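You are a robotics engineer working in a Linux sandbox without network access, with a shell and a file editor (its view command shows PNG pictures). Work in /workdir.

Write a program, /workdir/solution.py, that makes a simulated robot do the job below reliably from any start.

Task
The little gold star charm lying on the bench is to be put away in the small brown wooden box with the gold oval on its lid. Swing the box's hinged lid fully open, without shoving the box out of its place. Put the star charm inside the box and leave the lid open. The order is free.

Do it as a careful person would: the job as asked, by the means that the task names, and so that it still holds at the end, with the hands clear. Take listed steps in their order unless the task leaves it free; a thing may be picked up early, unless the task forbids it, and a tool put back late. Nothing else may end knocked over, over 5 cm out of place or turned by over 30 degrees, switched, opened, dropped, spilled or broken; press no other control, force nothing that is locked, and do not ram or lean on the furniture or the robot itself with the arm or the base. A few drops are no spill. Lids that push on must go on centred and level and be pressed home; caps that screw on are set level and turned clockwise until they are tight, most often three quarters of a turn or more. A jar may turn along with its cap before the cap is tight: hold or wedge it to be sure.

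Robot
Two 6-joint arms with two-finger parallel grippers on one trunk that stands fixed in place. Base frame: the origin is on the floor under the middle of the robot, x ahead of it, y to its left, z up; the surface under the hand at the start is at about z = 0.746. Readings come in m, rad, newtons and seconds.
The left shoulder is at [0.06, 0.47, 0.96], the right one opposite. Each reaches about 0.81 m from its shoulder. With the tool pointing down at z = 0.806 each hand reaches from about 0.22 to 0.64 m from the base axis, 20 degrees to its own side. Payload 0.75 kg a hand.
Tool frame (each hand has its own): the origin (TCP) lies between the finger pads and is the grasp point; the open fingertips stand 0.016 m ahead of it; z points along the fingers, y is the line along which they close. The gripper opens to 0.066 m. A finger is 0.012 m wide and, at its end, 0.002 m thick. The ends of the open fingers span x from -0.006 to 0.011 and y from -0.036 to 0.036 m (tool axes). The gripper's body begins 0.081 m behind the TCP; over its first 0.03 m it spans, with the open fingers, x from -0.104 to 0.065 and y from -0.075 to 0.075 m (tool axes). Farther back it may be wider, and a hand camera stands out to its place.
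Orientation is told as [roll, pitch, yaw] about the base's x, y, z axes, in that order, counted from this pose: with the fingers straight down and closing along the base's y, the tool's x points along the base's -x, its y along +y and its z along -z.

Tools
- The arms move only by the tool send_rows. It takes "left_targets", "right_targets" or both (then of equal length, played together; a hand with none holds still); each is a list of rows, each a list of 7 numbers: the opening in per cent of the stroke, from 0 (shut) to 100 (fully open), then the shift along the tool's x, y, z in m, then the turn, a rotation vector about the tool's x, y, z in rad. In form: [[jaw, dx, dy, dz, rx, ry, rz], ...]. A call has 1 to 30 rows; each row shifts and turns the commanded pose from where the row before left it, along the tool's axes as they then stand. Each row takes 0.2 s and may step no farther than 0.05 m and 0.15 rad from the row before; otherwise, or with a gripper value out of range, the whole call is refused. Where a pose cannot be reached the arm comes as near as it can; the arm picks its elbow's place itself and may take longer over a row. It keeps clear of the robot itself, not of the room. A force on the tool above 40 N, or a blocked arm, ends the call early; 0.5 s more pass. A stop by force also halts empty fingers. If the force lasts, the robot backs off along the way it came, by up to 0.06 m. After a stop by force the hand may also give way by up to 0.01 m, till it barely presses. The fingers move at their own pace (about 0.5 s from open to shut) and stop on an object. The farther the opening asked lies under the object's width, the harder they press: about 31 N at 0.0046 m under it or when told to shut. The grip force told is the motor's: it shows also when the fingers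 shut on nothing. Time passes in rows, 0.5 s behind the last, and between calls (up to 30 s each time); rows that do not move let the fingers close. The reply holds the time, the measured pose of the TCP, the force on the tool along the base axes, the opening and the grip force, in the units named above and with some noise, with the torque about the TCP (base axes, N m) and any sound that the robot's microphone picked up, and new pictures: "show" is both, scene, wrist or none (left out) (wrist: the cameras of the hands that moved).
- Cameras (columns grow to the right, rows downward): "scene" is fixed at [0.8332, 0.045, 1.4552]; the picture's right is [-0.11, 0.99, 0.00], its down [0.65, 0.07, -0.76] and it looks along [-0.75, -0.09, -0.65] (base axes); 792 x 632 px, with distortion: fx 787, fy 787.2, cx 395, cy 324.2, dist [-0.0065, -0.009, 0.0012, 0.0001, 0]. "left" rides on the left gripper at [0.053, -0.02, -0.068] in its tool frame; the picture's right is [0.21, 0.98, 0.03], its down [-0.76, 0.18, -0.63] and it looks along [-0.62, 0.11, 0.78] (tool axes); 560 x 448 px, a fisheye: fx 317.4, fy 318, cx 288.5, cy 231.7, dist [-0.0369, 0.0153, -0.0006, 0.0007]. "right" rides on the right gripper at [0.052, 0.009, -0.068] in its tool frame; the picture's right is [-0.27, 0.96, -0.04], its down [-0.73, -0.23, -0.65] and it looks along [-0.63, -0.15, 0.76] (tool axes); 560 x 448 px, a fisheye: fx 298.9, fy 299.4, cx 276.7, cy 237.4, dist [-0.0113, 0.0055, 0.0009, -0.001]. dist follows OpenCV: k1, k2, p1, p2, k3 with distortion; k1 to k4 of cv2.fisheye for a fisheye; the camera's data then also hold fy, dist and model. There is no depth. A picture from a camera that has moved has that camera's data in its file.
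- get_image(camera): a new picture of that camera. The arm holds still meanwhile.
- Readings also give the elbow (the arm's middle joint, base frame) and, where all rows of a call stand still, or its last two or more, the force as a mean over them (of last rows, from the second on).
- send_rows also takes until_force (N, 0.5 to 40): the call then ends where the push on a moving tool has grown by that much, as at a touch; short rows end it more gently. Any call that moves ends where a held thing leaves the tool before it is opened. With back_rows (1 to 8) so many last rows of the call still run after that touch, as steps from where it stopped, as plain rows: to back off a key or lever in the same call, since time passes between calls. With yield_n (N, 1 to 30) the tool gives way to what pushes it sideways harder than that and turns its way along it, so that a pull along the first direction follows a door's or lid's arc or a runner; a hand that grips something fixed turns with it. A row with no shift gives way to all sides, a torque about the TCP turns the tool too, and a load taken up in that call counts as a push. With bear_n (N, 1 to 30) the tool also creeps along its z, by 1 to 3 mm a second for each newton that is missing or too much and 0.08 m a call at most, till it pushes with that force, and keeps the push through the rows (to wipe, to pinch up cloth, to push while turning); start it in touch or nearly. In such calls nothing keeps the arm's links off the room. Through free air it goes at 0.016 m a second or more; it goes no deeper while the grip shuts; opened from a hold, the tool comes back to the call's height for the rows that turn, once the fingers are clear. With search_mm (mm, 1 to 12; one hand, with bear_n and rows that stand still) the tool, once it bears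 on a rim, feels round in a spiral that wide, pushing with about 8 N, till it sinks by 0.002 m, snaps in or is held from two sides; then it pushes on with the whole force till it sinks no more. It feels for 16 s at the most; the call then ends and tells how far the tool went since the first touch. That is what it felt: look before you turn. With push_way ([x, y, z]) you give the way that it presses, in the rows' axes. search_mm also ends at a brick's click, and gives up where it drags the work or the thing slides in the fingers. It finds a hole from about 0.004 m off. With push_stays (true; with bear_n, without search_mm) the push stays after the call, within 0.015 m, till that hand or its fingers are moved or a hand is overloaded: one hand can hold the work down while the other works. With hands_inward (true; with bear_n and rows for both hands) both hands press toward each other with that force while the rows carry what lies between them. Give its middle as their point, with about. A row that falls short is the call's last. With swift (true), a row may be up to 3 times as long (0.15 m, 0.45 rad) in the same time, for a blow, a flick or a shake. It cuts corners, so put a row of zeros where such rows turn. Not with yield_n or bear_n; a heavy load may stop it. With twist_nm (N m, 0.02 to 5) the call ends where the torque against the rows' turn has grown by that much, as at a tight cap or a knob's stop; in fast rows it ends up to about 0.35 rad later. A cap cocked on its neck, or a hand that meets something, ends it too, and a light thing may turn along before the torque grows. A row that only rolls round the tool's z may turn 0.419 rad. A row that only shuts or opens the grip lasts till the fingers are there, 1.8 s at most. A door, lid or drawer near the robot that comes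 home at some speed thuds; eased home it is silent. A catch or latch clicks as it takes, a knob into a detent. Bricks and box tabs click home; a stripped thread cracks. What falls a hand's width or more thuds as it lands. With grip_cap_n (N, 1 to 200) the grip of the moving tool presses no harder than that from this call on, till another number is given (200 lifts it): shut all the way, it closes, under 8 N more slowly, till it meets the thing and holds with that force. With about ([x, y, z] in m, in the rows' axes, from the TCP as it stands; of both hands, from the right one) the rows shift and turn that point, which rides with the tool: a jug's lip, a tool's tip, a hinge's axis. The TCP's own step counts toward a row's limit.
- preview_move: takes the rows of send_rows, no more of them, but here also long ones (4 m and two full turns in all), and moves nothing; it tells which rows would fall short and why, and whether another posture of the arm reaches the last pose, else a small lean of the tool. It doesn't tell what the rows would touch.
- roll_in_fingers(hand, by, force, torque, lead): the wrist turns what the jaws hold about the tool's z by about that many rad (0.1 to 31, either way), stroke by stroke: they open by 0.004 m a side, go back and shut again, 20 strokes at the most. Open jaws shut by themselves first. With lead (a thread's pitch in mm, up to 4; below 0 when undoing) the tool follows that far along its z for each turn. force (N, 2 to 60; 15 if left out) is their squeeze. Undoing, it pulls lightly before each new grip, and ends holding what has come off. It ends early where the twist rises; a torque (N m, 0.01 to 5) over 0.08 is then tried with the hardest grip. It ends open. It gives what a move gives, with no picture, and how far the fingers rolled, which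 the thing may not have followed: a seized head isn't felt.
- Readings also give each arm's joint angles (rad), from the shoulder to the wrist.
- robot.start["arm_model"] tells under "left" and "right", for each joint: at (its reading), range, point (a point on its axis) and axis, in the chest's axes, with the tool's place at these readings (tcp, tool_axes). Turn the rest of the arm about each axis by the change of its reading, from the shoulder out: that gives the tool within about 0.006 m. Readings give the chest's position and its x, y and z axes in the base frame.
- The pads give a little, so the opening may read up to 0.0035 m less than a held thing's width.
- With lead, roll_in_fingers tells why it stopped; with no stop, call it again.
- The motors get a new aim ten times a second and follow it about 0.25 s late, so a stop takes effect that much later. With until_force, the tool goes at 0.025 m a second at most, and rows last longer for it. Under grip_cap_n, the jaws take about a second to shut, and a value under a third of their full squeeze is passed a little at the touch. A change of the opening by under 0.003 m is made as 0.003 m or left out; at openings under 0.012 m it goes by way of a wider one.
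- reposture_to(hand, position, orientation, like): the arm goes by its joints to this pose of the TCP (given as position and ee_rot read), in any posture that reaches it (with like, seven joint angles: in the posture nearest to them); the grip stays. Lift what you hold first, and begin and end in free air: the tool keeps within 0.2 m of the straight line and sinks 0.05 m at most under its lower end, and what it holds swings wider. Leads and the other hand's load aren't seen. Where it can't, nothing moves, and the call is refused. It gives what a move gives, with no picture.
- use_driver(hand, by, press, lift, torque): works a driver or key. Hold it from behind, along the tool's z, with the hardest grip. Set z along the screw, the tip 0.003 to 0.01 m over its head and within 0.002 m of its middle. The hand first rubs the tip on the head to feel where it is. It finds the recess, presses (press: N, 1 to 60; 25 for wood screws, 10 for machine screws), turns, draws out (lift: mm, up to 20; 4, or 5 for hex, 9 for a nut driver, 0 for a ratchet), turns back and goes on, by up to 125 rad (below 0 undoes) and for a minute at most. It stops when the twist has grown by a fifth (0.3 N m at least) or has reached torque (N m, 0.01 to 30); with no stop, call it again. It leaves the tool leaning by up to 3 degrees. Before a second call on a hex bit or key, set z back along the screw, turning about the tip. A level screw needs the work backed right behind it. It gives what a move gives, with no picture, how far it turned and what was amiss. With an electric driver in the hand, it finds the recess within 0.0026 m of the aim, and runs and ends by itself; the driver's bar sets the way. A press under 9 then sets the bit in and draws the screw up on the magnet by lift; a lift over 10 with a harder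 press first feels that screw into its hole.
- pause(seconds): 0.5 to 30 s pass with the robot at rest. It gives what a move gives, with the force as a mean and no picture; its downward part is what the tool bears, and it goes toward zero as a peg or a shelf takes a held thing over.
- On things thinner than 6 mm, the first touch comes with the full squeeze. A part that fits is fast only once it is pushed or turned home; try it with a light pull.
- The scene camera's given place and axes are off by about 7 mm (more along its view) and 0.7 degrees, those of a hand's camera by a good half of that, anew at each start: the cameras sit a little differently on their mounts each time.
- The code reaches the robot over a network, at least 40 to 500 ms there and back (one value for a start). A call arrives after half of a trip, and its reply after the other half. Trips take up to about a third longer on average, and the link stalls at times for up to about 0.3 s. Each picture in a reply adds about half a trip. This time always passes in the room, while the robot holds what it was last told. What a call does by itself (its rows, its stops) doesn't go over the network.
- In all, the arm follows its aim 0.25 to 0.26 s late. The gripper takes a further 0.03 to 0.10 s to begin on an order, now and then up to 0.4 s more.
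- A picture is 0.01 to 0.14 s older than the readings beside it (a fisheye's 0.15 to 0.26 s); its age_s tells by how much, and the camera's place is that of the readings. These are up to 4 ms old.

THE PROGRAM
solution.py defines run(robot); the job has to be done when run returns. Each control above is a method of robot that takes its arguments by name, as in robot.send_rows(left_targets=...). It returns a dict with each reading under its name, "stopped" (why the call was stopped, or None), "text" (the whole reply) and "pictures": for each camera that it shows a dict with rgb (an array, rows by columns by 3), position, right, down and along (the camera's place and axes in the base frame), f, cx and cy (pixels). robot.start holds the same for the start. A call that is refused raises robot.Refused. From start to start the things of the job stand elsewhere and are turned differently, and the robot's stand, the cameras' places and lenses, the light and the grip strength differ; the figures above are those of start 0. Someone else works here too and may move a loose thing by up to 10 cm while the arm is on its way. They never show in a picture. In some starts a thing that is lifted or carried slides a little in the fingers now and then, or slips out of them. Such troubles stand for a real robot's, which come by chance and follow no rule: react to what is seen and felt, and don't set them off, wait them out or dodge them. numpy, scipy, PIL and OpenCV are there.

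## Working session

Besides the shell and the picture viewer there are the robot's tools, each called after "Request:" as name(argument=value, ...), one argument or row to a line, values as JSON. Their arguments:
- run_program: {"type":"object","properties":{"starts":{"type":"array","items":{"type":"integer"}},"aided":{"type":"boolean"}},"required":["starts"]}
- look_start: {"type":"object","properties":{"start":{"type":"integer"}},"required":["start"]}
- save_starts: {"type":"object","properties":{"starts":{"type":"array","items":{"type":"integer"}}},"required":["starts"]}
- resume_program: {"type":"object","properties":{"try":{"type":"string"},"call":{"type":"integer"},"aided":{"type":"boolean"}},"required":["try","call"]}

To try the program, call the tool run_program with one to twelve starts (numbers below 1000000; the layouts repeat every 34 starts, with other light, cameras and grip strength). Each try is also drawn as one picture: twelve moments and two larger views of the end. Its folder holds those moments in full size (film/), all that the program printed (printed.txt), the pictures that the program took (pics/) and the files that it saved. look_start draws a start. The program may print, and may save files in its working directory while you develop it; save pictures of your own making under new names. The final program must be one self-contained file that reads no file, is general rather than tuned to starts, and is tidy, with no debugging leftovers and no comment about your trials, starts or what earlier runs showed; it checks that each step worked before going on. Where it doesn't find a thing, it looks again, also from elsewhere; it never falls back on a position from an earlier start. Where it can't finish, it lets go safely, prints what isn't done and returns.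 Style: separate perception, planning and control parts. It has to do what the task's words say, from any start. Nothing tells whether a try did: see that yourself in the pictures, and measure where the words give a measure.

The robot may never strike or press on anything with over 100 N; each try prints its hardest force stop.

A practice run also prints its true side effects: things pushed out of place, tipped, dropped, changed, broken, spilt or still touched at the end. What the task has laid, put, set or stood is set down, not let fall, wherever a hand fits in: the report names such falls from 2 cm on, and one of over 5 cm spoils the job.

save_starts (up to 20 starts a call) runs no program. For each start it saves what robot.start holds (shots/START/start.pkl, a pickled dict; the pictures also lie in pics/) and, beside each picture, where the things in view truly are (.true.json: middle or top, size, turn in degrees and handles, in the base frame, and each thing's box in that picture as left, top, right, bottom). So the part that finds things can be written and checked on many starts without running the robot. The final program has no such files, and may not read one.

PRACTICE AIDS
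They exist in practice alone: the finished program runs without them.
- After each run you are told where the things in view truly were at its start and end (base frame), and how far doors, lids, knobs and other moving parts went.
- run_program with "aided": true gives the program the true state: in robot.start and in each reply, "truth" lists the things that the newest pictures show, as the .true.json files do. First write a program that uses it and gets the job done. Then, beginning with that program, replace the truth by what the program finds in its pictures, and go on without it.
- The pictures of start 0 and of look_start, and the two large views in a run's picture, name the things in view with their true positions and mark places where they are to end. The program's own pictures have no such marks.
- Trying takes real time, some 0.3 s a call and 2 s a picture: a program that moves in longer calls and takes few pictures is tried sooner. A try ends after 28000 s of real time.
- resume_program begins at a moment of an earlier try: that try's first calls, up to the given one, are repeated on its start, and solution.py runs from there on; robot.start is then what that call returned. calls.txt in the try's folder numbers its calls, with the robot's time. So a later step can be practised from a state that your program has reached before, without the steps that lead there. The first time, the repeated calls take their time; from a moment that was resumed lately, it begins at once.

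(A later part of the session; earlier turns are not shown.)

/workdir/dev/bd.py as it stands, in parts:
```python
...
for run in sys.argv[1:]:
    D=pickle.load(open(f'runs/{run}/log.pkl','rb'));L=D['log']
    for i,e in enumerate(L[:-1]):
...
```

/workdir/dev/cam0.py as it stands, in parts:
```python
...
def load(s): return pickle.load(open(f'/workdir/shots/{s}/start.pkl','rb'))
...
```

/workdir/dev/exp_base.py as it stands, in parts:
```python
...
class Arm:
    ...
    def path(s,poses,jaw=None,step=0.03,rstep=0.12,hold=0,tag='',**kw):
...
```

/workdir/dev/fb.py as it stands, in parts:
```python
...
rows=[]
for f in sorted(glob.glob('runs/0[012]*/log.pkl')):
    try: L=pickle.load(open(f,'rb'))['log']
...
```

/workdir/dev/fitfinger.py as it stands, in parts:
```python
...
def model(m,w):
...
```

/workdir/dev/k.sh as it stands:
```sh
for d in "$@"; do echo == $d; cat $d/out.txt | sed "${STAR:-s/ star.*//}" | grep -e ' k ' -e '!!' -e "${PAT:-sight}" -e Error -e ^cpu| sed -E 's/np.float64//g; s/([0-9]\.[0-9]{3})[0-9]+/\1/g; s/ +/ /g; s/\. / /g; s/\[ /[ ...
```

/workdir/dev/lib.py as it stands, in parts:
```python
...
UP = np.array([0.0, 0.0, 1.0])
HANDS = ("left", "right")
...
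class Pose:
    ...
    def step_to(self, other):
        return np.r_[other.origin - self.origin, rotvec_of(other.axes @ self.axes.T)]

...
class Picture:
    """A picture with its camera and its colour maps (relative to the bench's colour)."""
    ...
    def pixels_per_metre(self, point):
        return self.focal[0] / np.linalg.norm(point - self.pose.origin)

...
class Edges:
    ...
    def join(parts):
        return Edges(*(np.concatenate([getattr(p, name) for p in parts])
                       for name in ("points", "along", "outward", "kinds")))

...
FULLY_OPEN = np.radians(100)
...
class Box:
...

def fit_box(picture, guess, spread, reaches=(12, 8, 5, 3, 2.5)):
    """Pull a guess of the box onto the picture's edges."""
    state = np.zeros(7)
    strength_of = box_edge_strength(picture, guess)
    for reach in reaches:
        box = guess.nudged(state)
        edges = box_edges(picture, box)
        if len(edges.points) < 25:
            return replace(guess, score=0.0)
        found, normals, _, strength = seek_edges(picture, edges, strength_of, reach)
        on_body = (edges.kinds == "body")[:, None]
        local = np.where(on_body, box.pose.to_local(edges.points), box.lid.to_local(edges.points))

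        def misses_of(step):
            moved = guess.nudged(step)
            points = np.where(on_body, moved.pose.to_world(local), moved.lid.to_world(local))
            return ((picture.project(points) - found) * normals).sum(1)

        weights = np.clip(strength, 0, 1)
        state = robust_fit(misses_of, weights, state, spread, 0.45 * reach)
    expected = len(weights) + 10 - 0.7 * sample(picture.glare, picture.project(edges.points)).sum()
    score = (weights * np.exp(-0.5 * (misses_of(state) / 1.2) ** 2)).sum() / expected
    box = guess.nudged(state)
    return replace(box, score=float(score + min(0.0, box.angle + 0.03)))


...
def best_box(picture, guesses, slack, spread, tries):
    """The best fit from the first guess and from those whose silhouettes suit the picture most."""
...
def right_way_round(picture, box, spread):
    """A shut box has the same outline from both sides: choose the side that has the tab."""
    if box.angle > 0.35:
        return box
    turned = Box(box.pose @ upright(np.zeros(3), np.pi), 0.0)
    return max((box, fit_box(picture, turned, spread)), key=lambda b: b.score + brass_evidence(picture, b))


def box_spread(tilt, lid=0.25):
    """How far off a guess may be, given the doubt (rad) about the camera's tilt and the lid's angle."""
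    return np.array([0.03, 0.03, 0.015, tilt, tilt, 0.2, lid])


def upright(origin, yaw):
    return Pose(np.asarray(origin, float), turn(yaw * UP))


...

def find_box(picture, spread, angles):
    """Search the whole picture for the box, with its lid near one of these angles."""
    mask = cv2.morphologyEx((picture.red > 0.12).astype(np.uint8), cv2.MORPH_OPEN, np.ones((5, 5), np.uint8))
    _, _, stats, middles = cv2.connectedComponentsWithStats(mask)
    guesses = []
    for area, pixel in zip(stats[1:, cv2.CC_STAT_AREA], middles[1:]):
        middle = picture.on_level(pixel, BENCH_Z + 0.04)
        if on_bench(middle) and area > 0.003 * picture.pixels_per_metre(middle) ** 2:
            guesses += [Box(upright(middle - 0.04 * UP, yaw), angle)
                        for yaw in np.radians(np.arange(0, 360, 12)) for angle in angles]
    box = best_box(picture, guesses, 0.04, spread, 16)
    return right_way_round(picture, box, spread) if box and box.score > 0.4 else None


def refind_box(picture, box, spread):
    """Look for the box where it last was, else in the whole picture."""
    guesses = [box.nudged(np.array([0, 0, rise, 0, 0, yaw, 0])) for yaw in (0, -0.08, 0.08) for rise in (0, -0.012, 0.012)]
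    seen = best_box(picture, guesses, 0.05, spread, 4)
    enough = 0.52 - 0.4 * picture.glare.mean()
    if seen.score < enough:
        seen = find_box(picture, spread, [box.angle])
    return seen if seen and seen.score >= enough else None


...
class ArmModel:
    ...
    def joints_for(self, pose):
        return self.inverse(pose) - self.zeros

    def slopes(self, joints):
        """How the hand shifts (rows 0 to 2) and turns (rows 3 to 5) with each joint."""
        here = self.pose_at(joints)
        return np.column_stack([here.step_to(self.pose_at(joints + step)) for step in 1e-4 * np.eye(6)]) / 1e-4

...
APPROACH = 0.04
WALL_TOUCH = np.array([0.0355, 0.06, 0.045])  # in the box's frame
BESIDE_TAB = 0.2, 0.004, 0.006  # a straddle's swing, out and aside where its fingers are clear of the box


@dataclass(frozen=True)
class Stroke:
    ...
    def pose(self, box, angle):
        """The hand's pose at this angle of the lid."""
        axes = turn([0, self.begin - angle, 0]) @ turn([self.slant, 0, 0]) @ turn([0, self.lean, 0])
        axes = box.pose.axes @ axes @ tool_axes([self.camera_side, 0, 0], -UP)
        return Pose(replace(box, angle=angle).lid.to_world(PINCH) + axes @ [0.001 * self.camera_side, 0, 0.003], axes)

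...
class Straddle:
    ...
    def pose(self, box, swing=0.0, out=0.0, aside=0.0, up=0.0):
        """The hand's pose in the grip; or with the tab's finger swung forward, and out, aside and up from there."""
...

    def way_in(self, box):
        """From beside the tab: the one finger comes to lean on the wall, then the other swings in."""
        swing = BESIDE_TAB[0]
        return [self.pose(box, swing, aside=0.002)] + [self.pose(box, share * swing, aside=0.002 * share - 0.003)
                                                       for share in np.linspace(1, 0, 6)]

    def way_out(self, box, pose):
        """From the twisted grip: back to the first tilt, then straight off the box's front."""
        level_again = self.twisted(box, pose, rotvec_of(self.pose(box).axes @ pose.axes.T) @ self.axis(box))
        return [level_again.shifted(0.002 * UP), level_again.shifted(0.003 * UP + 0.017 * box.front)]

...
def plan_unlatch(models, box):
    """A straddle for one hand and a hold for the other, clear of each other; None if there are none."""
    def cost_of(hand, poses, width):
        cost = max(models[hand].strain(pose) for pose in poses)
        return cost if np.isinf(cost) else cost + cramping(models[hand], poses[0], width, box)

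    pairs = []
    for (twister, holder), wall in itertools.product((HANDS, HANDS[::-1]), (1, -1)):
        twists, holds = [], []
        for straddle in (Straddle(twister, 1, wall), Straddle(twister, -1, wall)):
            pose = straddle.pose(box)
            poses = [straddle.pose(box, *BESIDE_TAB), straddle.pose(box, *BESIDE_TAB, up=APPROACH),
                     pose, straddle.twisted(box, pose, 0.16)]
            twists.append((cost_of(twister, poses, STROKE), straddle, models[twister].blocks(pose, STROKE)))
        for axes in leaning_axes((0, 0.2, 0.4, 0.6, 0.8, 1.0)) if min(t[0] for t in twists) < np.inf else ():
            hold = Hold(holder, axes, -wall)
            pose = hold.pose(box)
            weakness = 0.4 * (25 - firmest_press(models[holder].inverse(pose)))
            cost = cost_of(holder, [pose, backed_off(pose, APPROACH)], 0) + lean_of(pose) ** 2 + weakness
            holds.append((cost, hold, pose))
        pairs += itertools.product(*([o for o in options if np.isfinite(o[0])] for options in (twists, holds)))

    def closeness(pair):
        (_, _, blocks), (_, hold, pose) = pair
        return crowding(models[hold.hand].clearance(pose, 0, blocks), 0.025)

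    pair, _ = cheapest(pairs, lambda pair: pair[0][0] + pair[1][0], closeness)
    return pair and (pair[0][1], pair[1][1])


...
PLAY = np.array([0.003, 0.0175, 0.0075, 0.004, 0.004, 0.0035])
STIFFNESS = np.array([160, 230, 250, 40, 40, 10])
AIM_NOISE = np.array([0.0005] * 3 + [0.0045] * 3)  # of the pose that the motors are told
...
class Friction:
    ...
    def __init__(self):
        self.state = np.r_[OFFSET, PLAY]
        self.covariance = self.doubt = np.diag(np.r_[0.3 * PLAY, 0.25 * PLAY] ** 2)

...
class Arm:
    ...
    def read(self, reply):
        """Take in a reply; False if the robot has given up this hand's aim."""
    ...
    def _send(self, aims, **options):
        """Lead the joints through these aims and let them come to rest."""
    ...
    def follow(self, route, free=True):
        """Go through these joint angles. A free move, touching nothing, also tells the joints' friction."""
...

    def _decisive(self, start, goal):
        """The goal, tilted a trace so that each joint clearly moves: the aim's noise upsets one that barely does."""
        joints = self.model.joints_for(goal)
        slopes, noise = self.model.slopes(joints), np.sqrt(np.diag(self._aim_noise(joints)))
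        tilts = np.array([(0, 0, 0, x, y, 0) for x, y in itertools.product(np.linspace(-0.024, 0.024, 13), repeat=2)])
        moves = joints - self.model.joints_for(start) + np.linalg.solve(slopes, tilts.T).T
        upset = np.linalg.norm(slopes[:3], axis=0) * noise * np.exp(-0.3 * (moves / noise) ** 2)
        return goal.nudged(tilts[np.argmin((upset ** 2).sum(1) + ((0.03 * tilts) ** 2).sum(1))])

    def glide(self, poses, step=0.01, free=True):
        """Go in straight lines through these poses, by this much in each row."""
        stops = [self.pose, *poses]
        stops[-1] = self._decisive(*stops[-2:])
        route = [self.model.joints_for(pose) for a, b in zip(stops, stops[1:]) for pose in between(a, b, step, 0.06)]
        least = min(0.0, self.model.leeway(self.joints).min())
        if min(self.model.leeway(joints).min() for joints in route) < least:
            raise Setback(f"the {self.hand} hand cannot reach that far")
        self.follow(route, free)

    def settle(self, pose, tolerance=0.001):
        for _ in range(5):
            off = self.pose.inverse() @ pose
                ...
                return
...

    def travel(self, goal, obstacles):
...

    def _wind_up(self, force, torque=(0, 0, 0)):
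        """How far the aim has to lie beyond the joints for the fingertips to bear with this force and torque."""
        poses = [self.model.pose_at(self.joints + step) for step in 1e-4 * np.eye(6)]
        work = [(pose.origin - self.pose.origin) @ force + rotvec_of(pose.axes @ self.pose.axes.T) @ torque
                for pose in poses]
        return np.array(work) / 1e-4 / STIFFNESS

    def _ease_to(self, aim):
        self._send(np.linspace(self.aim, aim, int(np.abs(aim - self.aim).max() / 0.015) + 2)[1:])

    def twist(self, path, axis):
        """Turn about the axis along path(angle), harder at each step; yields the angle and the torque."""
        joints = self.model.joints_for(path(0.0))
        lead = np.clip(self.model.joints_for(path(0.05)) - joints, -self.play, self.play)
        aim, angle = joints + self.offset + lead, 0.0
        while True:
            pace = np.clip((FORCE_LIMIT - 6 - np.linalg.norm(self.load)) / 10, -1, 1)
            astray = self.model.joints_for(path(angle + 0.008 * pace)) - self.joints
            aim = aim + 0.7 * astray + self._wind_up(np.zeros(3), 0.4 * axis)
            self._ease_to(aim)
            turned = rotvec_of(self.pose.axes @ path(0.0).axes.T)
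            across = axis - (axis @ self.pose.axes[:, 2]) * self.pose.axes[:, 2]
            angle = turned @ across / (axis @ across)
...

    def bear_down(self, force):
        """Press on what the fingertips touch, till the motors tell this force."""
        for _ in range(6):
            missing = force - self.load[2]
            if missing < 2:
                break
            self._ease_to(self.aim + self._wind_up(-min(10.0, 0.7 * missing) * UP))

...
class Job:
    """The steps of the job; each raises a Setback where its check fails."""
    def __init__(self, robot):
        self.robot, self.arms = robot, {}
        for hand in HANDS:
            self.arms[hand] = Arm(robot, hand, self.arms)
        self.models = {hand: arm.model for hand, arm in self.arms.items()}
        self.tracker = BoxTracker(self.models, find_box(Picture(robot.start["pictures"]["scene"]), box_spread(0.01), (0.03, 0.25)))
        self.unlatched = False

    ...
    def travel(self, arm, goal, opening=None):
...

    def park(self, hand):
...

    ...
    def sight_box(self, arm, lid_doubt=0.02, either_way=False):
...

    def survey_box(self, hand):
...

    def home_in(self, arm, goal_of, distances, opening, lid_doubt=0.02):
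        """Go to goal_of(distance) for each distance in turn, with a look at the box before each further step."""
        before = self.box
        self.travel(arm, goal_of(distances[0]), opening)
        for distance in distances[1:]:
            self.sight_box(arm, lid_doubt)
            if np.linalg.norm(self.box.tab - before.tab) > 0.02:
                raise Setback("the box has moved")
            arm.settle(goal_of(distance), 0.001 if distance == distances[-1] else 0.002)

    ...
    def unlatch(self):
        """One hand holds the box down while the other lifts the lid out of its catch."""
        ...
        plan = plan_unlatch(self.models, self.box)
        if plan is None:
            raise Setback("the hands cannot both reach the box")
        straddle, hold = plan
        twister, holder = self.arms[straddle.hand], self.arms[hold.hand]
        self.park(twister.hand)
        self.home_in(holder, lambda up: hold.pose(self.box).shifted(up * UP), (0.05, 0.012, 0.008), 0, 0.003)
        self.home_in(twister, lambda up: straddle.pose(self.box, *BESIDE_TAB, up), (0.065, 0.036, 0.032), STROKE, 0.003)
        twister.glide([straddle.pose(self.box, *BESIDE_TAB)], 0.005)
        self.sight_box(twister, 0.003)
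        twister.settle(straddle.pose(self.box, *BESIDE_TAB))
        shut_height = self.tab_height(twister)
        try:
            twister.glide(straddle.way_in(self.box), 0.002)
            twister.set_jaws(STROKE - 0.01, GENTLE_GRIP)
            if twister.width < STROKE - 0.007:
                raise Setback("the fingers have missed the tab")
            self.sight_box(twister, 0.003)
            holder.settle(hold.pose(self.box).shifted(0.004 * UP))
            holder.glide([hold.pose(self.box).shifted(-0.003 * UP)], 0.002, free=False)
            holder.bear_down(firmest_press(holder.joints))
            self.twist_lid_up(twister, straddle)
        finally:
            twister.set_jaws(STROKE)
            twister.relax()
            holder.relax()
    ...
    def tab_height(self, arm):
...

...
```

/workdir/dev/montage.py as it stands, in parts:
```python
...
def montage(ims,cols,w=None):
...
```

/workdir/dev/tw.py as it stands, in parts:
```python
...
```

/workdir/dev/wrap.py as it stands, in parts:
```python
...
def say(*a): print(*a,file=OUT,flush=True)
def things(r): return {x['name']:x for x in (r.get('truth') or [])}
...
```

View /workdir/view/a.png

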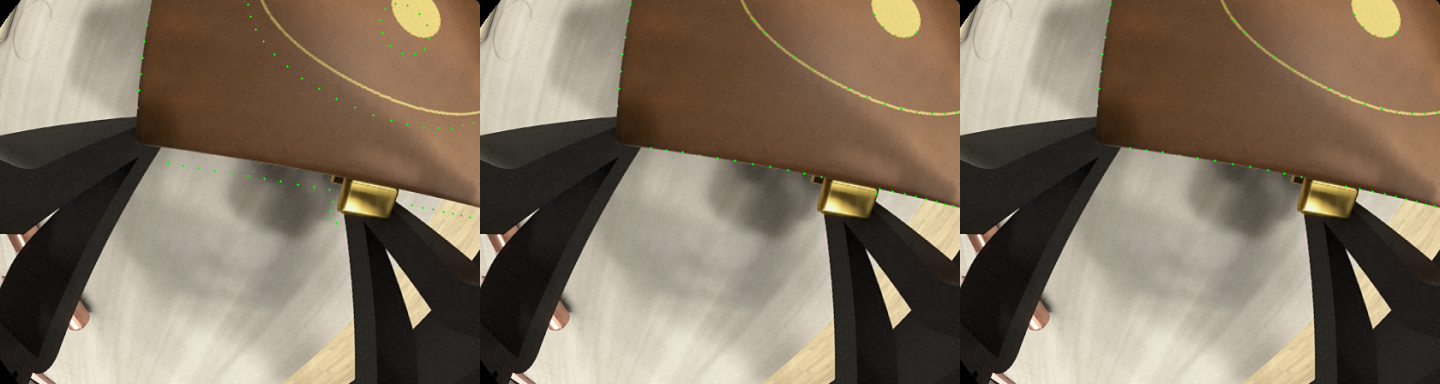

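```bash
cd /workdir; python - <<'E'
p='src/30_arm.py';s=open(p).read()
a=s.index('    def _decisive');b=s.index('    def glide')
s=s[:a]+'''    def limber(self):
        """Sway a little, to learn the joints' friction in this posture."""
        sway = np.array([[1, -1, -1, 1, 1, 1], [0, 0, -2, 0, 2, 0], [-1, 1, -1, 1, 1, -1], [0] * 6]) * SWAY
        for joints in self.joints + sway:
            self.follow([joints])

'''+s[b:]
s=s.replace("        stops[-1] = self._decisive(*stops[-2:])\n","")
s=s.replace("STIFFNESS = np.array([160, 230, 250, 40, 40, 10])","STIFFNESS = np.array([160, 230, 250, 35, 35, 10])\nSWAY = np.array([0.008, 0.012, 0.026, 0.02, 0.02, 0.02])")
s=s.replace("np.r_[0.3 * PLAY, 0.25 * PLAY]","np.r_[0.4 * PLAY, 0.25 * PLAY]")
a=s.index('    def _wind_up');b=s.index('    def bear_down')
s=s[:a]+'''    def _wind_up(self, force, torque=(0, 0, 0)):
        """How far the aim has to lie beyond the joints for the fingertips to bear with this force and torque."""
        return np.r_[force, torque] @ self.model.slopes(self.joints) / STIFFNESS

    def _ease_to(self, aim):
        self._send(np.linspace(self.aim, aim, int(np.abs(aim - self.aim).max() / 0.025) + 2)[1:])

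    def twist(self, path, axis):
        """Turn about the axis along path(angle), step by step; yields the angle and the torque."""
        across = axis - (axis @ self.pose.axes[:, 2]) * self.pose.axes[:, 2]
        angle = torque = 0.0
        while True:
            here, ahead = (self.model.joints_for(path(angle + step)) for step in (0, 0.02))
            lead = self.friction.lead(np.clip((ahead - here) / 0.003, -1, 1))
            self._ease_to(ahead + lead + self._wind_up(np.zeros(3), (max(torque, 0) + 0.3) * axis))
            angle, torque = path(0.0).step_to(self.pose)[3:] @ across / (axis @ across), -self.torque @ axis
            yield angle, torque

    def relax(self):
        self._ease_to(self.joints + self.friction.lead(0))

'''+s[b:]
open(p,'w').write(s)

p='src/12_box.py';s=open(p).read()
s=s.replace('''def fit_box(picture, guess, spread, reaches=(12, 8, 5, 3, 2.5)):''','''def fit_box(picture, guess, spread):''')
s=s.replace('''    for reach in reaches:
        box = guess''','''    close_up = picture.pixels_per_metre(guess.tab) > 2800
    for reach in (26, 18) * int(close_up) + (12, 8, 5, 3, 2.5):
        box = guess''')
s=s.replace('''def find_box(picture, spread, angles):
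    """Search the whole picture for the box, with its lid near one of these angles."""''','''def find_box(picture, spread, yaws, angles):
    """Search the whole picture for the box, near one of these yaws and with its lid near one of these angles."""''')
s=s.replace('''            guesses += [Box(upright(middle - 0.04 * UP, yaw), angle)
                        for yaw in np.radians(np.arange(0, 360, 12)) for angle in angles]
    box = best_box(picture, guesses, 0.04, spread, 16)
    return right_way_round(picture, box, spread) if box and box.score > 0.4 else None
''','''            guesses += [Box(upright(middle - 0.04 * UP, yaw), angle) for yaw in yaws for angle in angles]
    return best_box(picture, guesses, 0.04, spread, 16)


def discover_box(picture):
    """Find the box with nothing known of it."""
    spread = box_spread(0.07 if picture.fisheye else 0.01)
    for angles in ((0.03, 0.25), (0.6, 1.1, FULLY_OPEN)):
        box = find_box(picture, spread, np.radians(np.arange(0, 360, 12)), angles)
        if box and box.score > 0.4:
            return right_way_round(picture, box, spread)
    return None
''')
s=s.replace("seen = find_box(picture, spread, [box.angle])","seen = find_box(picture, spread, box.yaw + np.linspace(-1.2, 1.2, 13), [box.angle])")
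open(p,'w').write(s)

p='src/21_plan.py';s=open(p).read()
s=s.replace('''BESIDE_TAB = 0.2, 0.004, 0.006  # a straddle's swing, out and aside where its fingers are clear of the box
''','''BESIDE_TAB = 0.2, 0.004, 0.006  # a straddle's swing, out and aside where its fingers are clear of the box
DEEP = -0.022  # its height as it goes in
''')
a=s.index('    def way_in');b=s.index('    def way_out')
s=s[:a]+'''    def way_in(self, box):
        """From beside the tab: the one finger comes up to the wall, then the other swings in."""
        return [self.pose(box, share * BESIDE_TAB[0], 0, aside, DEEP)
                for share, aside in ((1, 0.004), (1, 0.001), (0.7, 0), (0.35, 0), (0, 0))]

'''+s[b:]
s=s.replace('''            poses = [straddle.pose(box, *BESIDE_TAB), straddle.pose(box, *BESIDE_TAB, up=APPROACH),''','''            poses = [straddle.pose(box, *BESIDE_TAB, DEEP), straddle.pose(box, *BESIDE_TAB, APPROACH),''')
open(p,'w').write(s)

p='src/40_job.py';s=open(p).read()
s=s.replace('find_box(Picture(robot.start["pictures"]["scene"]), box_spread(0.01), (0.03, 0.25))','discover_box(Picture(robot.start["pictures"]["scene"]))')
s=s.replace('''        self.travel(arm, goal_of(distances[0]), opening)
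''','''        self.travel(arm, goal_of(distances[0]), opening)
        arm.limber()
''')
s=s.replace('''        twister.glide([straddle.pose(self.box, *BESIDE_TAB)], 0.005)
        self.sight_box(twister, 0.003)
        twister.settle(straddle.pose(self.box, *BESIDE_TAB))
        shut_height = self.tab_height(twister)
        try:
            twister.glide(straddle.way_in(self.box), 0.002)
''','''        twister.glide([straddle.pose(self.box, *BESIDE_TAB)], 0.005)
        self.sight_box(twister, 0.003)
        shut_height = self.tab_height(twister)
        try:
            twister.settle(straddle.pose(self.box, *BESIDE_TAB, DEEP))
            twister.glide(straddle.way_in(self.box), 0.003)
            self.sight_box(twister, 0.003)
            twister.settle(straddle.pose(self.box, aside=0.002, up=DEEP), 0.0015)
            twister.glide([straddle.pose(self.box)], 0.005)
''')
open(p,'w').write(s)
E
cat > dev/e15.py <<'E'
def run(robot):
    J=Job(robot)
    for h in HANDS: J.park(h)
    J.survey_box('left' if J.box.pose.origin[1]>0 else 'right')
    tw=Job.twist_lid_up
    def dtw(s,arm,st):
        d=st.pose(s.box).step_to(arm.pose);A=s.box.pose.axes
        say('   k grip off',d[:3]@A*1e3,np.degrees(d[3:]@A),'w',round(arm.width*1e3,1),'bend',round(arm.joints[2],2));tw(s,arm,st)
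    Job.twist_lid_up=dtw
    J.unlatch()
E
bash dev/build.sh; cat dev/lib.py dev/e15.py dev/wrap.py > solution.py
```

```text
(no output)
```

Request:
run_program(
  starts=[1,14,19],
  aided=true,
)

```text
start 1: the program ran to its end; ended at 99 s after 55 calls; force stops 0; side effects: none; picture: runs/031_start1/film.png
truly, at the start (base frame, m): music box lid middle [0.329, 0.004, 0.822], turned to -0.0 degrees (shut 0.0, open 100.0); star charm middle [0.398, -0.161, 0.757], turned 63.0 degrees; music box middle [0.329, 0.004, 0.785], turned 98.0 degrees; music box crank middle [0.388, 0.03, 0.784], turned to 0.5 degrees (shut 0.0, open 360.0); nail drill bit middle [0.364, 0.264, 0.766], turned to 0.0 degrees (shut 0.0, open 360.0); ring middle [0.463, 0.177, 0.761], turned -68.0 degrees; bangle middle [0.5, 0.131, 0.763], turned -68.0 degrees; ring dish middle [0.494, 0.147, 0.76], turned -68.0 degrees; ring middle [0.497, 0.191, 0.762], turned -68.0 degrees; felt cleaning pad middle [0.505, 0.252, 0.768]; nail drill switch middle [0.384, 0.354, 0.784], slid to 0.0 (shut 0.0, open 0.008); make-up brush middle [0.51, 0.031, 0.764], turned 4.0 degrees; nail drill middle [0.383, 0.35, 0.767], turned -102.0 degrees; make-up brush middle [0.513, 0.002, 0.764], turned 4.0 degrees; nail polish cap middle [0.523, 0.341, 0.809], turned -64.0 degrees; brush washer key middle [0.477, -0.147, 0.782], slid to -0.0 (shut 0.0, open 0.002)
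truly, at the end (base frame, m): music box lid middle [0.333, 0.001, 0.822], turned to -0.0 degrees (shut 0.0, open 100.0); star charm middle [0.398, -0.161, 0.757], turned 63.0 degrees; music box middle [0.332, 0.001, 0.785], turned 99.0 degrees; music box crank middle [0.391, 0.027, 0.783], turned to 4.9 degrees (shut 0.0, open 360.0); make-up brush middle [0.51, 0.031, 0.764], turned 4.0 degrees; bangle middle [0.5, 0.131, 0.763], turned -68.0 degrees; make-up brush middle [0.513, 0.002, 0.764], turned 4.0 degrees; ring dish middle [0.494, 0.147, 0.76], turned -68.0 degrees; ring middle [0.463, 0.177, 0.761], turned -68.0 degrees; make-up brush middle [0.52, -0.041, 0.764], turned 8.0 degrees; ring middle [0.497, 0.191, 0.762], turned -68.0 degrees; brush washer key middle [0.477, -0.147, 0.782], slid to -0.0 (shut 0.0, open 0.002); brush washer mat middle [0.543, -0.128, 0.788], turned to -0.0 degrees (shut 0.0, open 360.0); brush washer middle [0.529, -0.132, 0.793], turned -74.0 degrees; ultrasonic cleaner key middle [0.627, 0.015, 0.788], slid to -0.0 (shut 0.0, open 0.002); nail drill bit middle [0.364, 0.264, 0.766], turned to 0.0 degrees (shut 0.0, open 360.0)
truly, parts that move: music box lid turns from 0 (shut) to 100 (open) degrees: -0 at the start, -0 to 2.5 on the way, -0 at the end; music box crank turns from 0 (shut) to 360 (open) degrees: 0.5 at the start, 0.5 to 4.9 on the way, 4.9 at the end; nail drill bit turns from 0 (shut) to 360 (open) degrees: 0 at the start, 0 to 0 on the way, 0 at the end; nail drill switch slides from 0 (shut) to 8 (open) mm: 0 at the start, 0 to 0 on the way, 0 at the end; brush washer key slides from 0 (shut) to 2 (open) mm: -0 at the start, -0 to -0 on the way, -0 at the end; bag sealer arm turns from 0 (shut) to 18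 (open) degrees: -0 at the start, -0 to -0 on the way, -0 at the end; brush washer mat turns from 0 (shut) to 360 (open) degrees: -0 at the start, -0 to -0 on the way, -0 at the end; ultrasonic cleaner key slides from 0 (shut) to 2 (open) mm: -0 at the start, -0 to -0 on the way, -0 at the end
EXC

start 14: the program ran to its end; ended at 84 s after 48 calls; force stops 2, the hardest at 40 N; side effects: music box is still touched; music box lid is still touched; picture: runs/031_start14/film.png
truly, at the start (base frame, m): music box lid middle [0.422, 0.0, 0.811], turned to -0.0 degrees (shut 0.0, open 100.0); star charm middle [0.314, -0.091, 0.746], turned -92.0 degrees; music box middle [0.422, 0.0, 0.774], turned 134.0 degrees; music box crank middle [0.455, 0.055, 0.773], turned to 0.5 degrees (shut 0.0, open 360.0); brush washer key middle [0.561, -0.152, 0.771], slid to -0.0 (shut 0.0, open 0.002); nail drill bit middle [0.45, 0.205, 0.754], turned to 0.0 degrees (shut 0.0, open 360.0); nail drill switch middle [0.448, 0.296, 0.773], slid to 0.0 (shut 0.0, open 0.008); nail drill middle [0.448, 0.293, 0.756], turned -89.0 degrees; brush washer mat middle [0.616, -0.193, 0.776], turned to -0.0 degrees (shut 0.0, open 360.0); brush washer middle [0.604, -0.184, 0.781], turned -126.0 degrees; water jug middle [0.575, -0.339, 0.806], turned -109.0 degrees; bangle middle [0.526, 0.068, 0.751], turned -126.0 degrees; ring middle [0.545, 0.125, 0.75], turned -126.0 degrees; make-up brush middle [0.585, -0.06, 0.753], turned 1.0 degrees; ring dish middle [0.536, 0.081, 0.749], turned -126.0 degrees; make-up brush middle [0.598, -0.1, 0.753], turned -10.0 degrees
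truly, at the end (base frame, m): music box lid middle [0.423, -0.001, 0.811], turned to 0.0 degrees (shut 0.0, open 100.0); star charm middle [0.314, -0.091, 0.746], turned -92.0 degrees; music box middle [0.423, -0.001, 0.774], turned 133.0 degrees; music box crank middle [0.457, 0.053, 0.773], turned to 1.1 degrees (shut 0.0, open 360.0); bangle middle [0.526, 0.068, 0.751], turned -126.0 degrees; ring dish middle [0.536, 0.081, 0.749], turned -126.0 degrees; ring middle [0.545, 0.125, 0.75], turned -126.0 degrees; ring middle [0.576, 0.103, 0.75], turned -126.0 degrees; nail drill bit middle [0.45, 0.205, 0.754], turned to 0.0 degrees (shut 0.0, open 360.0); make-up brush middle [0.584, -0.03, 0.753], turned 1.0 degrees; felt cleaning pad middle [0.589, 0.19, 0.756]; make-up brush middle [0.585, -0.06, 0.753], turned 1.0 degrees; make-up brush middle [0.598, -0.1, 0.753], turned -10.0 degrees; brush washer middle [0.604, -0.184, 0.781], turned -126.0 degrees; nail drill switch middle [0.448, 0.296, 0.773], slid to 0.0 (shut 0.0, open 0.008); nail drill middle [0.448, 0.293, 0.756], turned -89.0 degrees
truly, parts that move: music box lid turns from 0 (shut) to 100 (open) degrees: -0 at the start, -0 to -0 on the way, 0 at the end; music box crank turns from 0 (shut) to 360 (open) degrees: 0.5 at the start, 0.5 to 1.1 on the way, 1.1 at the end; brush washer key slides from 0 (shut) to 2 (open) mm: -0 at the start, -0 to -0 on the way, -0 at the end; nail drill bit turns from 0 (shut) to 360 (open) degrees: 0 at the start, 0 to 0 on the way, 0 at the end; nail drill switch slides from 0 (shut) to 8 (open) mm: 0 at the start, 0 to 0 on the way, 0 at the end; brush washer mat turns from 0 (shut) to 360 (open) degrees: -0 at the start, -0 to -0 on the way, -0 at the end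; bag sealer arm turns from 0 (shut) to 18 (open) degrees: -0 at the start, -0 to -0 on the way, -0 at the end; ultrasonic cleaner key slides from 0 (shut) to 2 (open) mm: -0 at the start, -0 to -0 on the way, -0 at the end
EXC

start 19: the program ran to its end; ended at 80 s after 42 calls; force stops 0; side effects: none; picture: runs/031_start19/film.png
truly, at the start (base frame, m): music box lid middle [0.307, 0.155, 0.819], turned to -0.0 degrees (shut 0.0, open 100.0); star charm middle [0.266, 0.054, 0.755], turned 93.0 degrees; music box middle [0.307, 0.155, 0.783], turned -166.0 degrees; nail drill switch middle [0.443, 0.357, 0.781], slid to 0.0 (shut 0.0, open 0.008); nail drill middle [0.446, 0.354, 0.764], turned -45.0 degrees; music box crank middle [0.275, 0.211, 0.781], turned to 0.5 degrees (shut 0.0, open 360.0); gel brush middle [0.571, 0.469, 0.831], turned -90.0 degrees; loose nail tip middle [0.448, 0.476, 0.754], turned 47.0 degrees; gel brush middle [0.571, 0.496, 0.831], turned -90.0 degrees; nail drill bit middle [0.508, 0.292, 0.763], turned to 0.0 degrees (shut 0.0, open 360.0); nail polish cap middle [0.596, 0.372, 0.807], turned -88.0 degrees; nail polish cap middle [0.596, 0.408, 0.807], turned -115.0 degrees; brush washer key middle [0.493, -0.132, 0.779], slid to -0.0 (shut 0.0, open 0.002); loose nail tip middle [0.519, 0.453, 0.754], turned -70.0 degrees; gel brush pot middle [0.571, 0.483, 0.794], turned -90.0 degrees; nail polish cap middle [0.616, 0.31, 0.807], turned -56.0 degrees
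truly, at the end (base frame, m): music box lid middle [0.308, 0.144, 0.819], turned to -0.0 degrees (shut 0.0, open 100.0); star charm middle [0.266, 0.054, 0.755], turned 93.0 degrees; music box middle [0.308, 0.144, 0.783], turned -163.0 degrees; music box crank middle [0.274, 0.198, 0.781], turned to 0.3 degrees (shut 0.0, open 360.0); nail drill switch middle [0.443, 0.357, 0.781], slid to 0.0 (shut 0.0, open 0.008); nail drill middle [0.446, 0.354, 0.764], turned -45.0 degrees; felt cleaning pad middle [0.571, 0.248, 0.765]; ring dish middle [0.571, 0.143, 0.757], turned -90.0 degrees; bangle middle [0.571, 0.125, 0.76], turned -90.0 degrees; loose nail tip middle [0.519, 0.453, 0.754], turned -70.0 degrees; make-up brush middle [0.546, 0.039, 0.762], turned -6.0 degrees; nail polish bottle middle [0.596, 0.408, 0.775], turned -115.0 degrees; make-up brush middle [0.561, -0.002, 0.762], turned 0.0 degrees; gel brush pot middle [0.571, 0.483, 0.794], turned -90.0 degrees; make-up brush middle [0.561, -0.032, 0.762], turned 0.0 degrees; emery board middle [0.483, 0.563, 0.754], turned -87.0 degrees
truly, parts that move: music box lid turns from 0 (shut) to 100 (open) degrees: -0 at the start, -0 to -0 on the way, -0 at the end; nail drill switch slides from 0 (shut) to 8 (open) mm: 0 at the start, 0 to 0 on the way, 0 at the end; music box crank turns from 0 (shut) to 360 (open) degrees: 0.5 at the start, 0.3 to 0.5 on the way, 0.3 at the end; nail drill bit turns from 0 (shut) to 360 (open) degrees: 0 at the start, 0 to 0 on the way, 0 at the end; brush washer key slides from 0 (shut) to 2 (open) mm: -0 at the start, -0 to -0 on the way, -0 at the end
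EXC
```

```bash
cd /workdir; cat dev/o.sh; bash dev/o.sh runs/031_start19 24 42 170; PAT=xx bash dev/k.sh runs/031_start1 runs/031_start14; python dev/tw.py runs/031_start1;  python dev/tw.py runs/031_start14
```

```text
# usage: o.sh dir fromline toline
sed 's/ star.*//' $1/out.txt | sed -E 's/np.float64//g; s/ +/ /g; s/\. / /g; s/\[ /[/g; s/\.?\s?\]/]/g; s/_ease_to<//; s/glide<//' | sed -n "$2,$3p" | cut -c1-${4:-150}
24 l settle<home_in at [330.2 221.7 830.3] miss [0.6 0.5 1] w 66.0 F [1 -2 6] lid -0.0 box [0.307, 0.155, 0.783] -166.0 t0
 sight 25 left 0.74 [0.1 -0.8 0.1] [0.3 0.1 0.4] lid 0.0 box [307.1 159.2 752.6] 103.4 lid -0.0 box [0.307, 0.155, 0.783] -166.0 t0
26 l settle<home_in at [330.3 220.5 825.5] miss [0.5 0.2 -0.1] w 66.0 F [-10 8 2] lid -0.0 box [0.307, 0.155, 0.783] -166.0 t0
27 l unlatch at [330.8 221.7 794.1] miss [0.9 1.4 0.5] w 66.0 F [3 -2 7] lid -0.0 box [0.307, 0.155, 0.783] -166.0 t0
 sight 28 left 0.67 [-0.7 -0.8 0.3] [0.2 0.3 -0.5] lid 0.0 box [307.4 158.1 753] 103.0 lid -0.0 box [0.307, 0.155, 0.783] -166.0 t0
 k tab_height 29 819.3 w 66.0 tq 0.2 Fz 7 lid -0.0 box [0.307, 0.155, 0.783] -166.0 t0
30 l settle<unlatch at [331.1 219.2 770.1] miss [0.6 0.1 -1.8] w 66.0 F [-9 7 6] lid -0.0 box [0.307, 0.155, 0.783] -166.0 t0
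31 l settle<unlatch at [331.1 218.8 770.1] miss [0.6 -0.2 -1.9] w 66.0 F [9 -7 -9] lid -0.0 box [0.307, 0.155, 0.783] -166.0 t0
32 l settle<unlatch at [331.7 218.7 773] miss [1.2 -0.4 1] w 66.0 F [11 -7 -9] lid -0.0 box [0.307, 0.155, 0.783] -166.0 t0
33 l settle<unlatch at [331.9 219 773] miss [1.4 -0.1 1] w 66.0 F [3 -1 5] lid -0.0 box [0.307, 0.155, 0.783] -166.0 t0
34 l settle<unlatch at [332 219.2 772.9] miss [1.5 0.1 0.9] w 66.0 F [4 -2 5] lid -0.0 box [0.307, 0.155, 0.783] -166.0 t0
35 l unlatch at [325.7 209 771.6] miss [0.9 1.7 -0.4] w 66.0 F [-10 11 6] lid -0.0 box [0.308, 0.144, 0.783] -163.0 t0
 !! Setback 36 the box is not in sight
37 l set_jaws<unlatch at [325.7 209 771.6] w 66.0 F [-10 12 5] lid -0.0 box [0.308, 0.144, 0.783] -163.0 t0
38 l relax<unlatch at [325.6 209.1 771.5] w 66.0 F [-6 6 -3] lid -0.0 box [0.308, 0.144, 0.783] -163.0 t0
39 r relax<unlatch at [266.9 115.3 834.8] w 0.0 F [-1 -5 -2] lid -0.0 box [0.308, 0.144, 0.783] -163.0 t0
40 r unlatch at [266.9 115.5 865.6] miss [0.1 0.2 0.7] w 0.0 F [-0 0 -9] lid -0.0 box [0.308, 0.144, 0.783] -163.0 t0
41 l unlatch at [326.7 209.3 773.1] miss [1 0.2 -0.6] w 66.0 F [-4 2 -12] lid -0.0 box [0.308, 0.144, 0.783] -163.0 t0
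42 l unlatch at [324.5 224.3 776.5] miss [2.6 -1.3 1.7] w 66.0 F [10 -10 -7] lid -0.0 box [0.308, 0.144, 0.783] -163.0 t0
== runs/031_start1
 k plan_unlatch 7 Straddle('left',cs=-1,wall=1) 
 k tab_height 29 822.9 w 66.0 tq .4 Fz 6 lid -0.0 box [.329,.004,.785] 98.0 t0
 k grip off [1.4 1.2 -1.3] [.5 -0.2 .6] w 65.3 bend .72
 k tab_height 41 822.9 w 65.0 tq .1 Fz -3 lid .0 box [.329,.003,.786] 98.0 t0
 k tab_height 44 822.7 w 65.6 tq 1.5 Fz -0 lid .1 box [.33,.003,.785] 97.0 t0
 k tab_height 46 823.9 w 66.1 tq 2.0 Fz -1 lid .9 box [.33,.002,.785] 97.0 t0
 k tab_height 54 822.7 w 66.0 tq -0.3 Fz 1 lid -0.0 box [.332,.001,.785] 99.0 t0
 !! Setback 55 the lid's catch has not let go
cpu 5.0
== runs/031_start14
 k plan_unlatch 7 Straddle('left',cs=-1,wall=1) 
 k tab_height 33 811.1 w 66.0 tq .5 Fz 5 lid -0.0 box [.422,.0,.774] 134.0 t0
 !! 43 stopped in row 2 (left hand): the force on the tool passed its limit at 40 N (the readings are from after the stop); the commanded pose is now 
 !! Setback 43 the left hand was stopped: stopped in row 2 (left hand): the force on the tool passed its limit at 40 N (the readings are from after th
 !! 48 stopped in row 3 (left hand): the force on the tool passed its limit at 40 N (the readings are from after the stop); the commanded pose is now 
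 !! Setback 48 the left hand was stopped: stopped in row 3 (left hand): the force on the tool passed its limit at 40 N (the readings are from after th
cpu 4.3
40 w65.0 g21 [0. 0. 0.] [0. 0. 0.] F [  7 -10  -3] T [ 0.1 -0.2 -0.1] lead [ -4 -44  12 -10  -8   3] H [ 4  8 25] 0.0
42 w65.0 g22 [ 0.1 -0.2 -0.7] [-1.4  0.2 -0.2] F [ 13 -26  -2] T [ 1.2  0.3 -0.2] lead [ -1 -38   7  -4  -7   4] H [ 2  9 25] 0.1
43 w65.6 g22 [ 1.7 -2.1 -1.6] [-3.4  0.3 -1.4] F [ 16 -23   0] T [ 1.5  0.2 -0.3] lead [ -4 -50  12 -14 -30   2] H [ 3  6 24] 0.1
45 w66.1 g22 [ 2.2 -3.3 -1. ] [-5.6 -0.  -1.8] F [ 15 -20  -1] T [ 2.   0.4 -0.4] lead [ -3 -50   7 -21 -28   5] H [ 2  6 25] 0.9
47 w66.6 g22 [ 2.4 -3.8  0.3] [-7.8 -0.5 -2. ] F [ 17 -24   1] T [ 3.6  0.6 -0.7] lead [ -1 -49   1 -30 -30  10] H [ 2  5 25] 2.5
[-0.9  1.   0.9 -0.2  1.2 -1. ]Traceback (most recent call last):
  File "/workdir/dev/tw.py", line 9, in <module>
    print(q)
          ^
NameError: name 'q' is not defined
```

```bash
cd /workdir; cat > dev/v.py <<'E'
# usage: v.py run:call ...
from util import *
ims=[]
for a in sys.argv[1:]:
    d,i=a.split(':');D=pickle.load(open(glob.glob('runs/'+d.replace('_','_start'))[0]+'/log.pkl','rb'))
    for k in i.split(','):
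        for p in D['log'][int(k)-1]['r']['pictures'].values(): ims.append(np.ascontiguousarray(p['rgb'][...,::-1]))
n=min(4,len(ims));cv2.imwrite('view/a.png',montage(ims,n,min(560,1400//n)))
E
python dev/v.py 031_19:36 031_1:32,46; bash dev/o.sh runs/031_start14 33 50 170; bash dev/o.sh runs/031_start1 31 36 170;  bash dev/o.sh runs/031_start1 48 55 170
```

```text
 k tab_height 33 811.1 w 66.0 tq 0.5 Fz 5 lid -0.0 box [0.422, 0.0, 0.774] 134.0 t0
34 l settle<unlatch at [439 63.1 762.8] miss [0.1 0.3 -0.6] w 66.0 F [4 -3 5] lid -0.0 box [0.422, 0.0, 0.774] 134.0 t0
35 l unlatch at [438.4 51.1 764.8] miss [1.1 1.4 1.3] w 66.0 F [-24 22 3] lid -0.0 box [0.422, -0.001, 0.774] 134.0 t0
 sight 36 left 0.72 [0.3 -1.4 0.8] [0.1 0.1 -0.6] lid 0.0 box [425.3 -2.1 744.5] 43.1 lid -0.0 box [0.422, -0.001, 0.774] 134.0 t0
37 l settle<unlatch at [438.6 51.4 764.3] miss [1.6 1.7 0.8] w 66.0 F [8 -7 -6] lid -0.0 box [0.422, -0.001, 0.774] 134.0 t0
38 l settle<unlatch at [438.6 51.5 764.4] miss [1.6 1.8 0.9] w 66.0 F [16 -12 -7] lid -0.0 box [0.422, -0.001, 0.774] 134.0 t0
39 l settle<unlatch at [437.9 52.3 761.7] miss [0.9 2.5 -1.8] w 66.0 F [-7 9 5] lid -0.0 box [0.422, -0.001, 0.774] 134.0 t0
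40 l settle<unlatch at [439.1 51.1 763.7] miss [2.2 1.4 0.2] w 66.0 F [13 -9 -6] lid -0.0 box [0.422, -0.001, 0.774] 134.0 t0
41 l settle<unlatch at [439.3 50.6 764.7] miss [2.4 0.9 1.2] w 66.0 F [-5 7 -5] lid -0.0 box [0.422, -0.001, 0.774] 134.0 t0
42 l unlatch at [440.7 48.3 784.8] miss [2.4 -0 -0.7] w 66.0 F [9 -7 -9] lid 0.0 box [0.423, -0.003, 0.774] 133.0 t0
 !! 43 stopped in row 2 (left hand): the force on the tool passed its limit at 40 N (the readings are from after the stop); the commanded pose is now the measured one [] 
 !! Setback 43 the left hand was stopped: stopped in row 2 (left hand): the force on the tool passed its limit at 40 N (the readings are from after the stop); the command
44 l set_jaws<unlatch at [440.6 48.4 785.1] w 65.5 F [0 -1 -1] lid 0.0 box [0.423, -0.003, 0.774] 133.0 t0
45 l relax<unlatch at [440.4 49 785] w 65.5 F [24 -21 -2] lid 0.0 box [0.423, -0.003, 0.774] 133.0 t0
46 r relax<unlatch at [439 -60 825.3] w 0.0 F [-0 1 -5] lid 0.0 box [0.423, -0.002, 0.774] 133.0 t0
47 r unlatch at [438.7 -60.5 856.6] miss [-0.3 -0.5 1.3] w 0.0 F [1 1 -10] lid 0.0 box [0.423, -0.002, 0.774] 133.0 t0
 !! 48 stopped in row 3 (left hand): the force on the tool passed its limit at 40 N (the readings are from after the stop); the commanded pose is now the measured one [] 
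 !! Setback 48 the left hand was stopped: stopped in row 3 (left hand): the force on the tool passed its limit at 40 N (the readings are from after the stop); the command
31 l unlatch at [360.7 36.6 776.3] miss [1.3 0.9 0.3] w 66.0 F [-17 22 2] lid -0.0 box [0.329, 0.004, 0.785] 98.0 t0
 sight 32 left 0.77 [0 -0 0.3] [0 0.1 0.1] lid -0.1 box [320.4 1.3 757.1] 8.9 lid -0.0 box [0.329, 0.004, 0.785] 98.0 t0
33 l unlatch at [361 35.7 796.9] miss [1.5 0.1 -1.2] w 66.0 F [0 2 -8] lid -0.0 box [0.329, 0.003, 0.785] 98.0 t0
34 l set_jaws<unlatch at [360.8 35.5 797.1] w 65.4 F [9 -9 -1] lid 0.0 box [0.329, 0.003, 0.786] 98.0 t0
 sight 35 left 0.84 [-0.1 -0.8 0.3] [0.2 0.2 -0.6] lid -0.1 box [320.8 0.3 757.4] 8.5 lid 0.0 box [0.329, 0.003, 0.786] 98.0 t0
36 r settle<unlatch at [298.8 -54.4 835.8] miss [0.1 -0.2 0.2] w 0.0 F [2 2 5] lid 0.0 box [0.329, 0.003, 0.786] 98.0 t0
47 l twist<twist_lid_up at [364.2 32.3 797.3] w 66.6 F [20 -21 1] lid 2.5 box [0.33, 0.002, 0.785] 97.0 t0
48 l set_jaws<unlatch at [364.2 32.4 797.3] w 66.7 F [-5 8 -4] lid 2.5 box [0.33, 0.002, 0.786] 97.0 t0
49 l relax<unlatch at [363.9 33.1 797.4] w 66.5 F [-5 6 -0] lid 2.0 box [0.33, 0.003, 0.786] 97.0 t0
50 r relax<unlatch at [300 -54.6 833.2] w 0.0 F [1 1 -1] lid 1.8 box [0.331, 0.003, 0.786] 98.0 t0
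51 r unlatch at [300.3 -54.6 863.6] miss [0.4 -0.2 0.3] w 0.0 F [1 0 -8] lid 1.3 box [0.33, 0.003, 0.787] 97.0 t1
52 l unlatch at [365.2 33.8 796.8] miss [1.6 0.1 1.2] w 66.0 F [-17 24 1] lid -0.0 box [0.332, 0.001, 0.785] 99.0 t0
53 l unlatch at [378.5 35.4 795.4] miss [-1.9 -0.7 -1.2] w 66.0 F [-20 24 1] lid -0.0 box [0.332, 0.001, 0.785] 99.0 t0
 k tab_height 54 822.7 w 66.0 tq -0.3 Fz 1 lid -0.0 box [0.332, 0.001, 0.785] 99.0 t0
```

View /workdir/view/a.png

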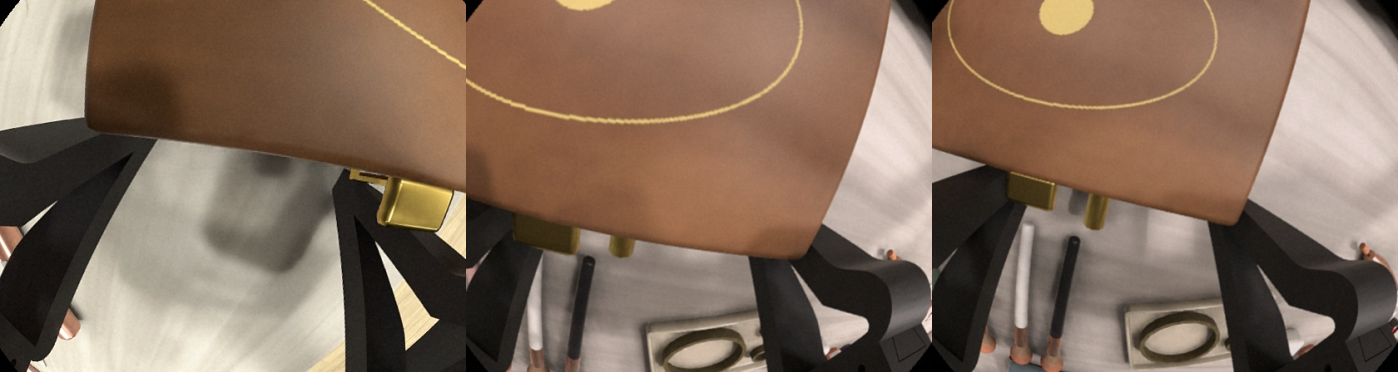

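```bash
cd /workdir; python - <<'E'
import sys;sys.path.insert(0,'dev')
from util import *
for d in sorted(glob.glob('runs/0[012]*')):
    try: D=pickle.load(open(d+'/log.pkl','rb'));L=D['log']
    except Exception as e: continue
    s=[];last=None
    for i,e in enumerate(L):
        r=e.get('r',e) if isinstance(e,dict) else None
        if not r: continue
        a=things(r).get('music box lid',{}).get('now')
        if a is None: continue
        a=abs(a);h='!' if r.get('heard') else ''
        if last is not None and abs(a-last)<0.15 and not h: s[-1][1]+=1
        else: s.append([f'{a}{h}',1]);last=a
    if any(0.3<float(x[0].strip('!'))<4 for x in s): print(d[5:].replace('start',''),' '.join(a+(f'x{n}' if n>1 else '') for a,n in s if float(a.strip('!'))<8)[:260])
E
```

```text
008_10 0.0x42 1.1x2 2.4x2 2.7 2.9x3 3.2 3.5 3.9
018_5 7.6 5.6 5.2 3.6 2.7x2 2.5 2.3x2 2.1 1.8 1.1 0.6!x2 0.2 0.0x5
019_11 3.3 2.4x2 1.9x2 1.6 0.0!x15
019_12 2.9 2.1x3 1.8x2 1.6 0.3! 0.0x12
019_13 6.8x7 2.9 2.4x2 2.2x9 1.8 1.6x2 1.8x2 0.7! 0.0x2
019_4 4.5 2.4x2 2.1 1.8x3 2.0x2 1.7 0.9x3 0.0!x7
019_7 4.0 2.6 2.2 1.9x2 1.6 0.8 0.0!x15
019_8 2.6 2.1x2 1.9x5 1.1 0.6! 0.4 0.2 0.0x12
019_9 7.4x7 2.4 2.0x2 1.7x3 0.0!x14
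022_15 0.0x41 0.4x2 0.7 1.2 2.2 2.8x2 2.4x3 2.6x2 4.4
022_2 0.0x46 0.2x2 0.7 1.5 2.4x2 2.8x3 3.0x2 2.7x5
022_3 0.0x36 0.2 0.7 0.9 1.9x2 2.3 2.9x4 2.7x4
025_3 0.0x38 0.4 0.6 1.0 1.3x2 2.3x2 2.7x2 2.4x4 2.6x12 2.4
```

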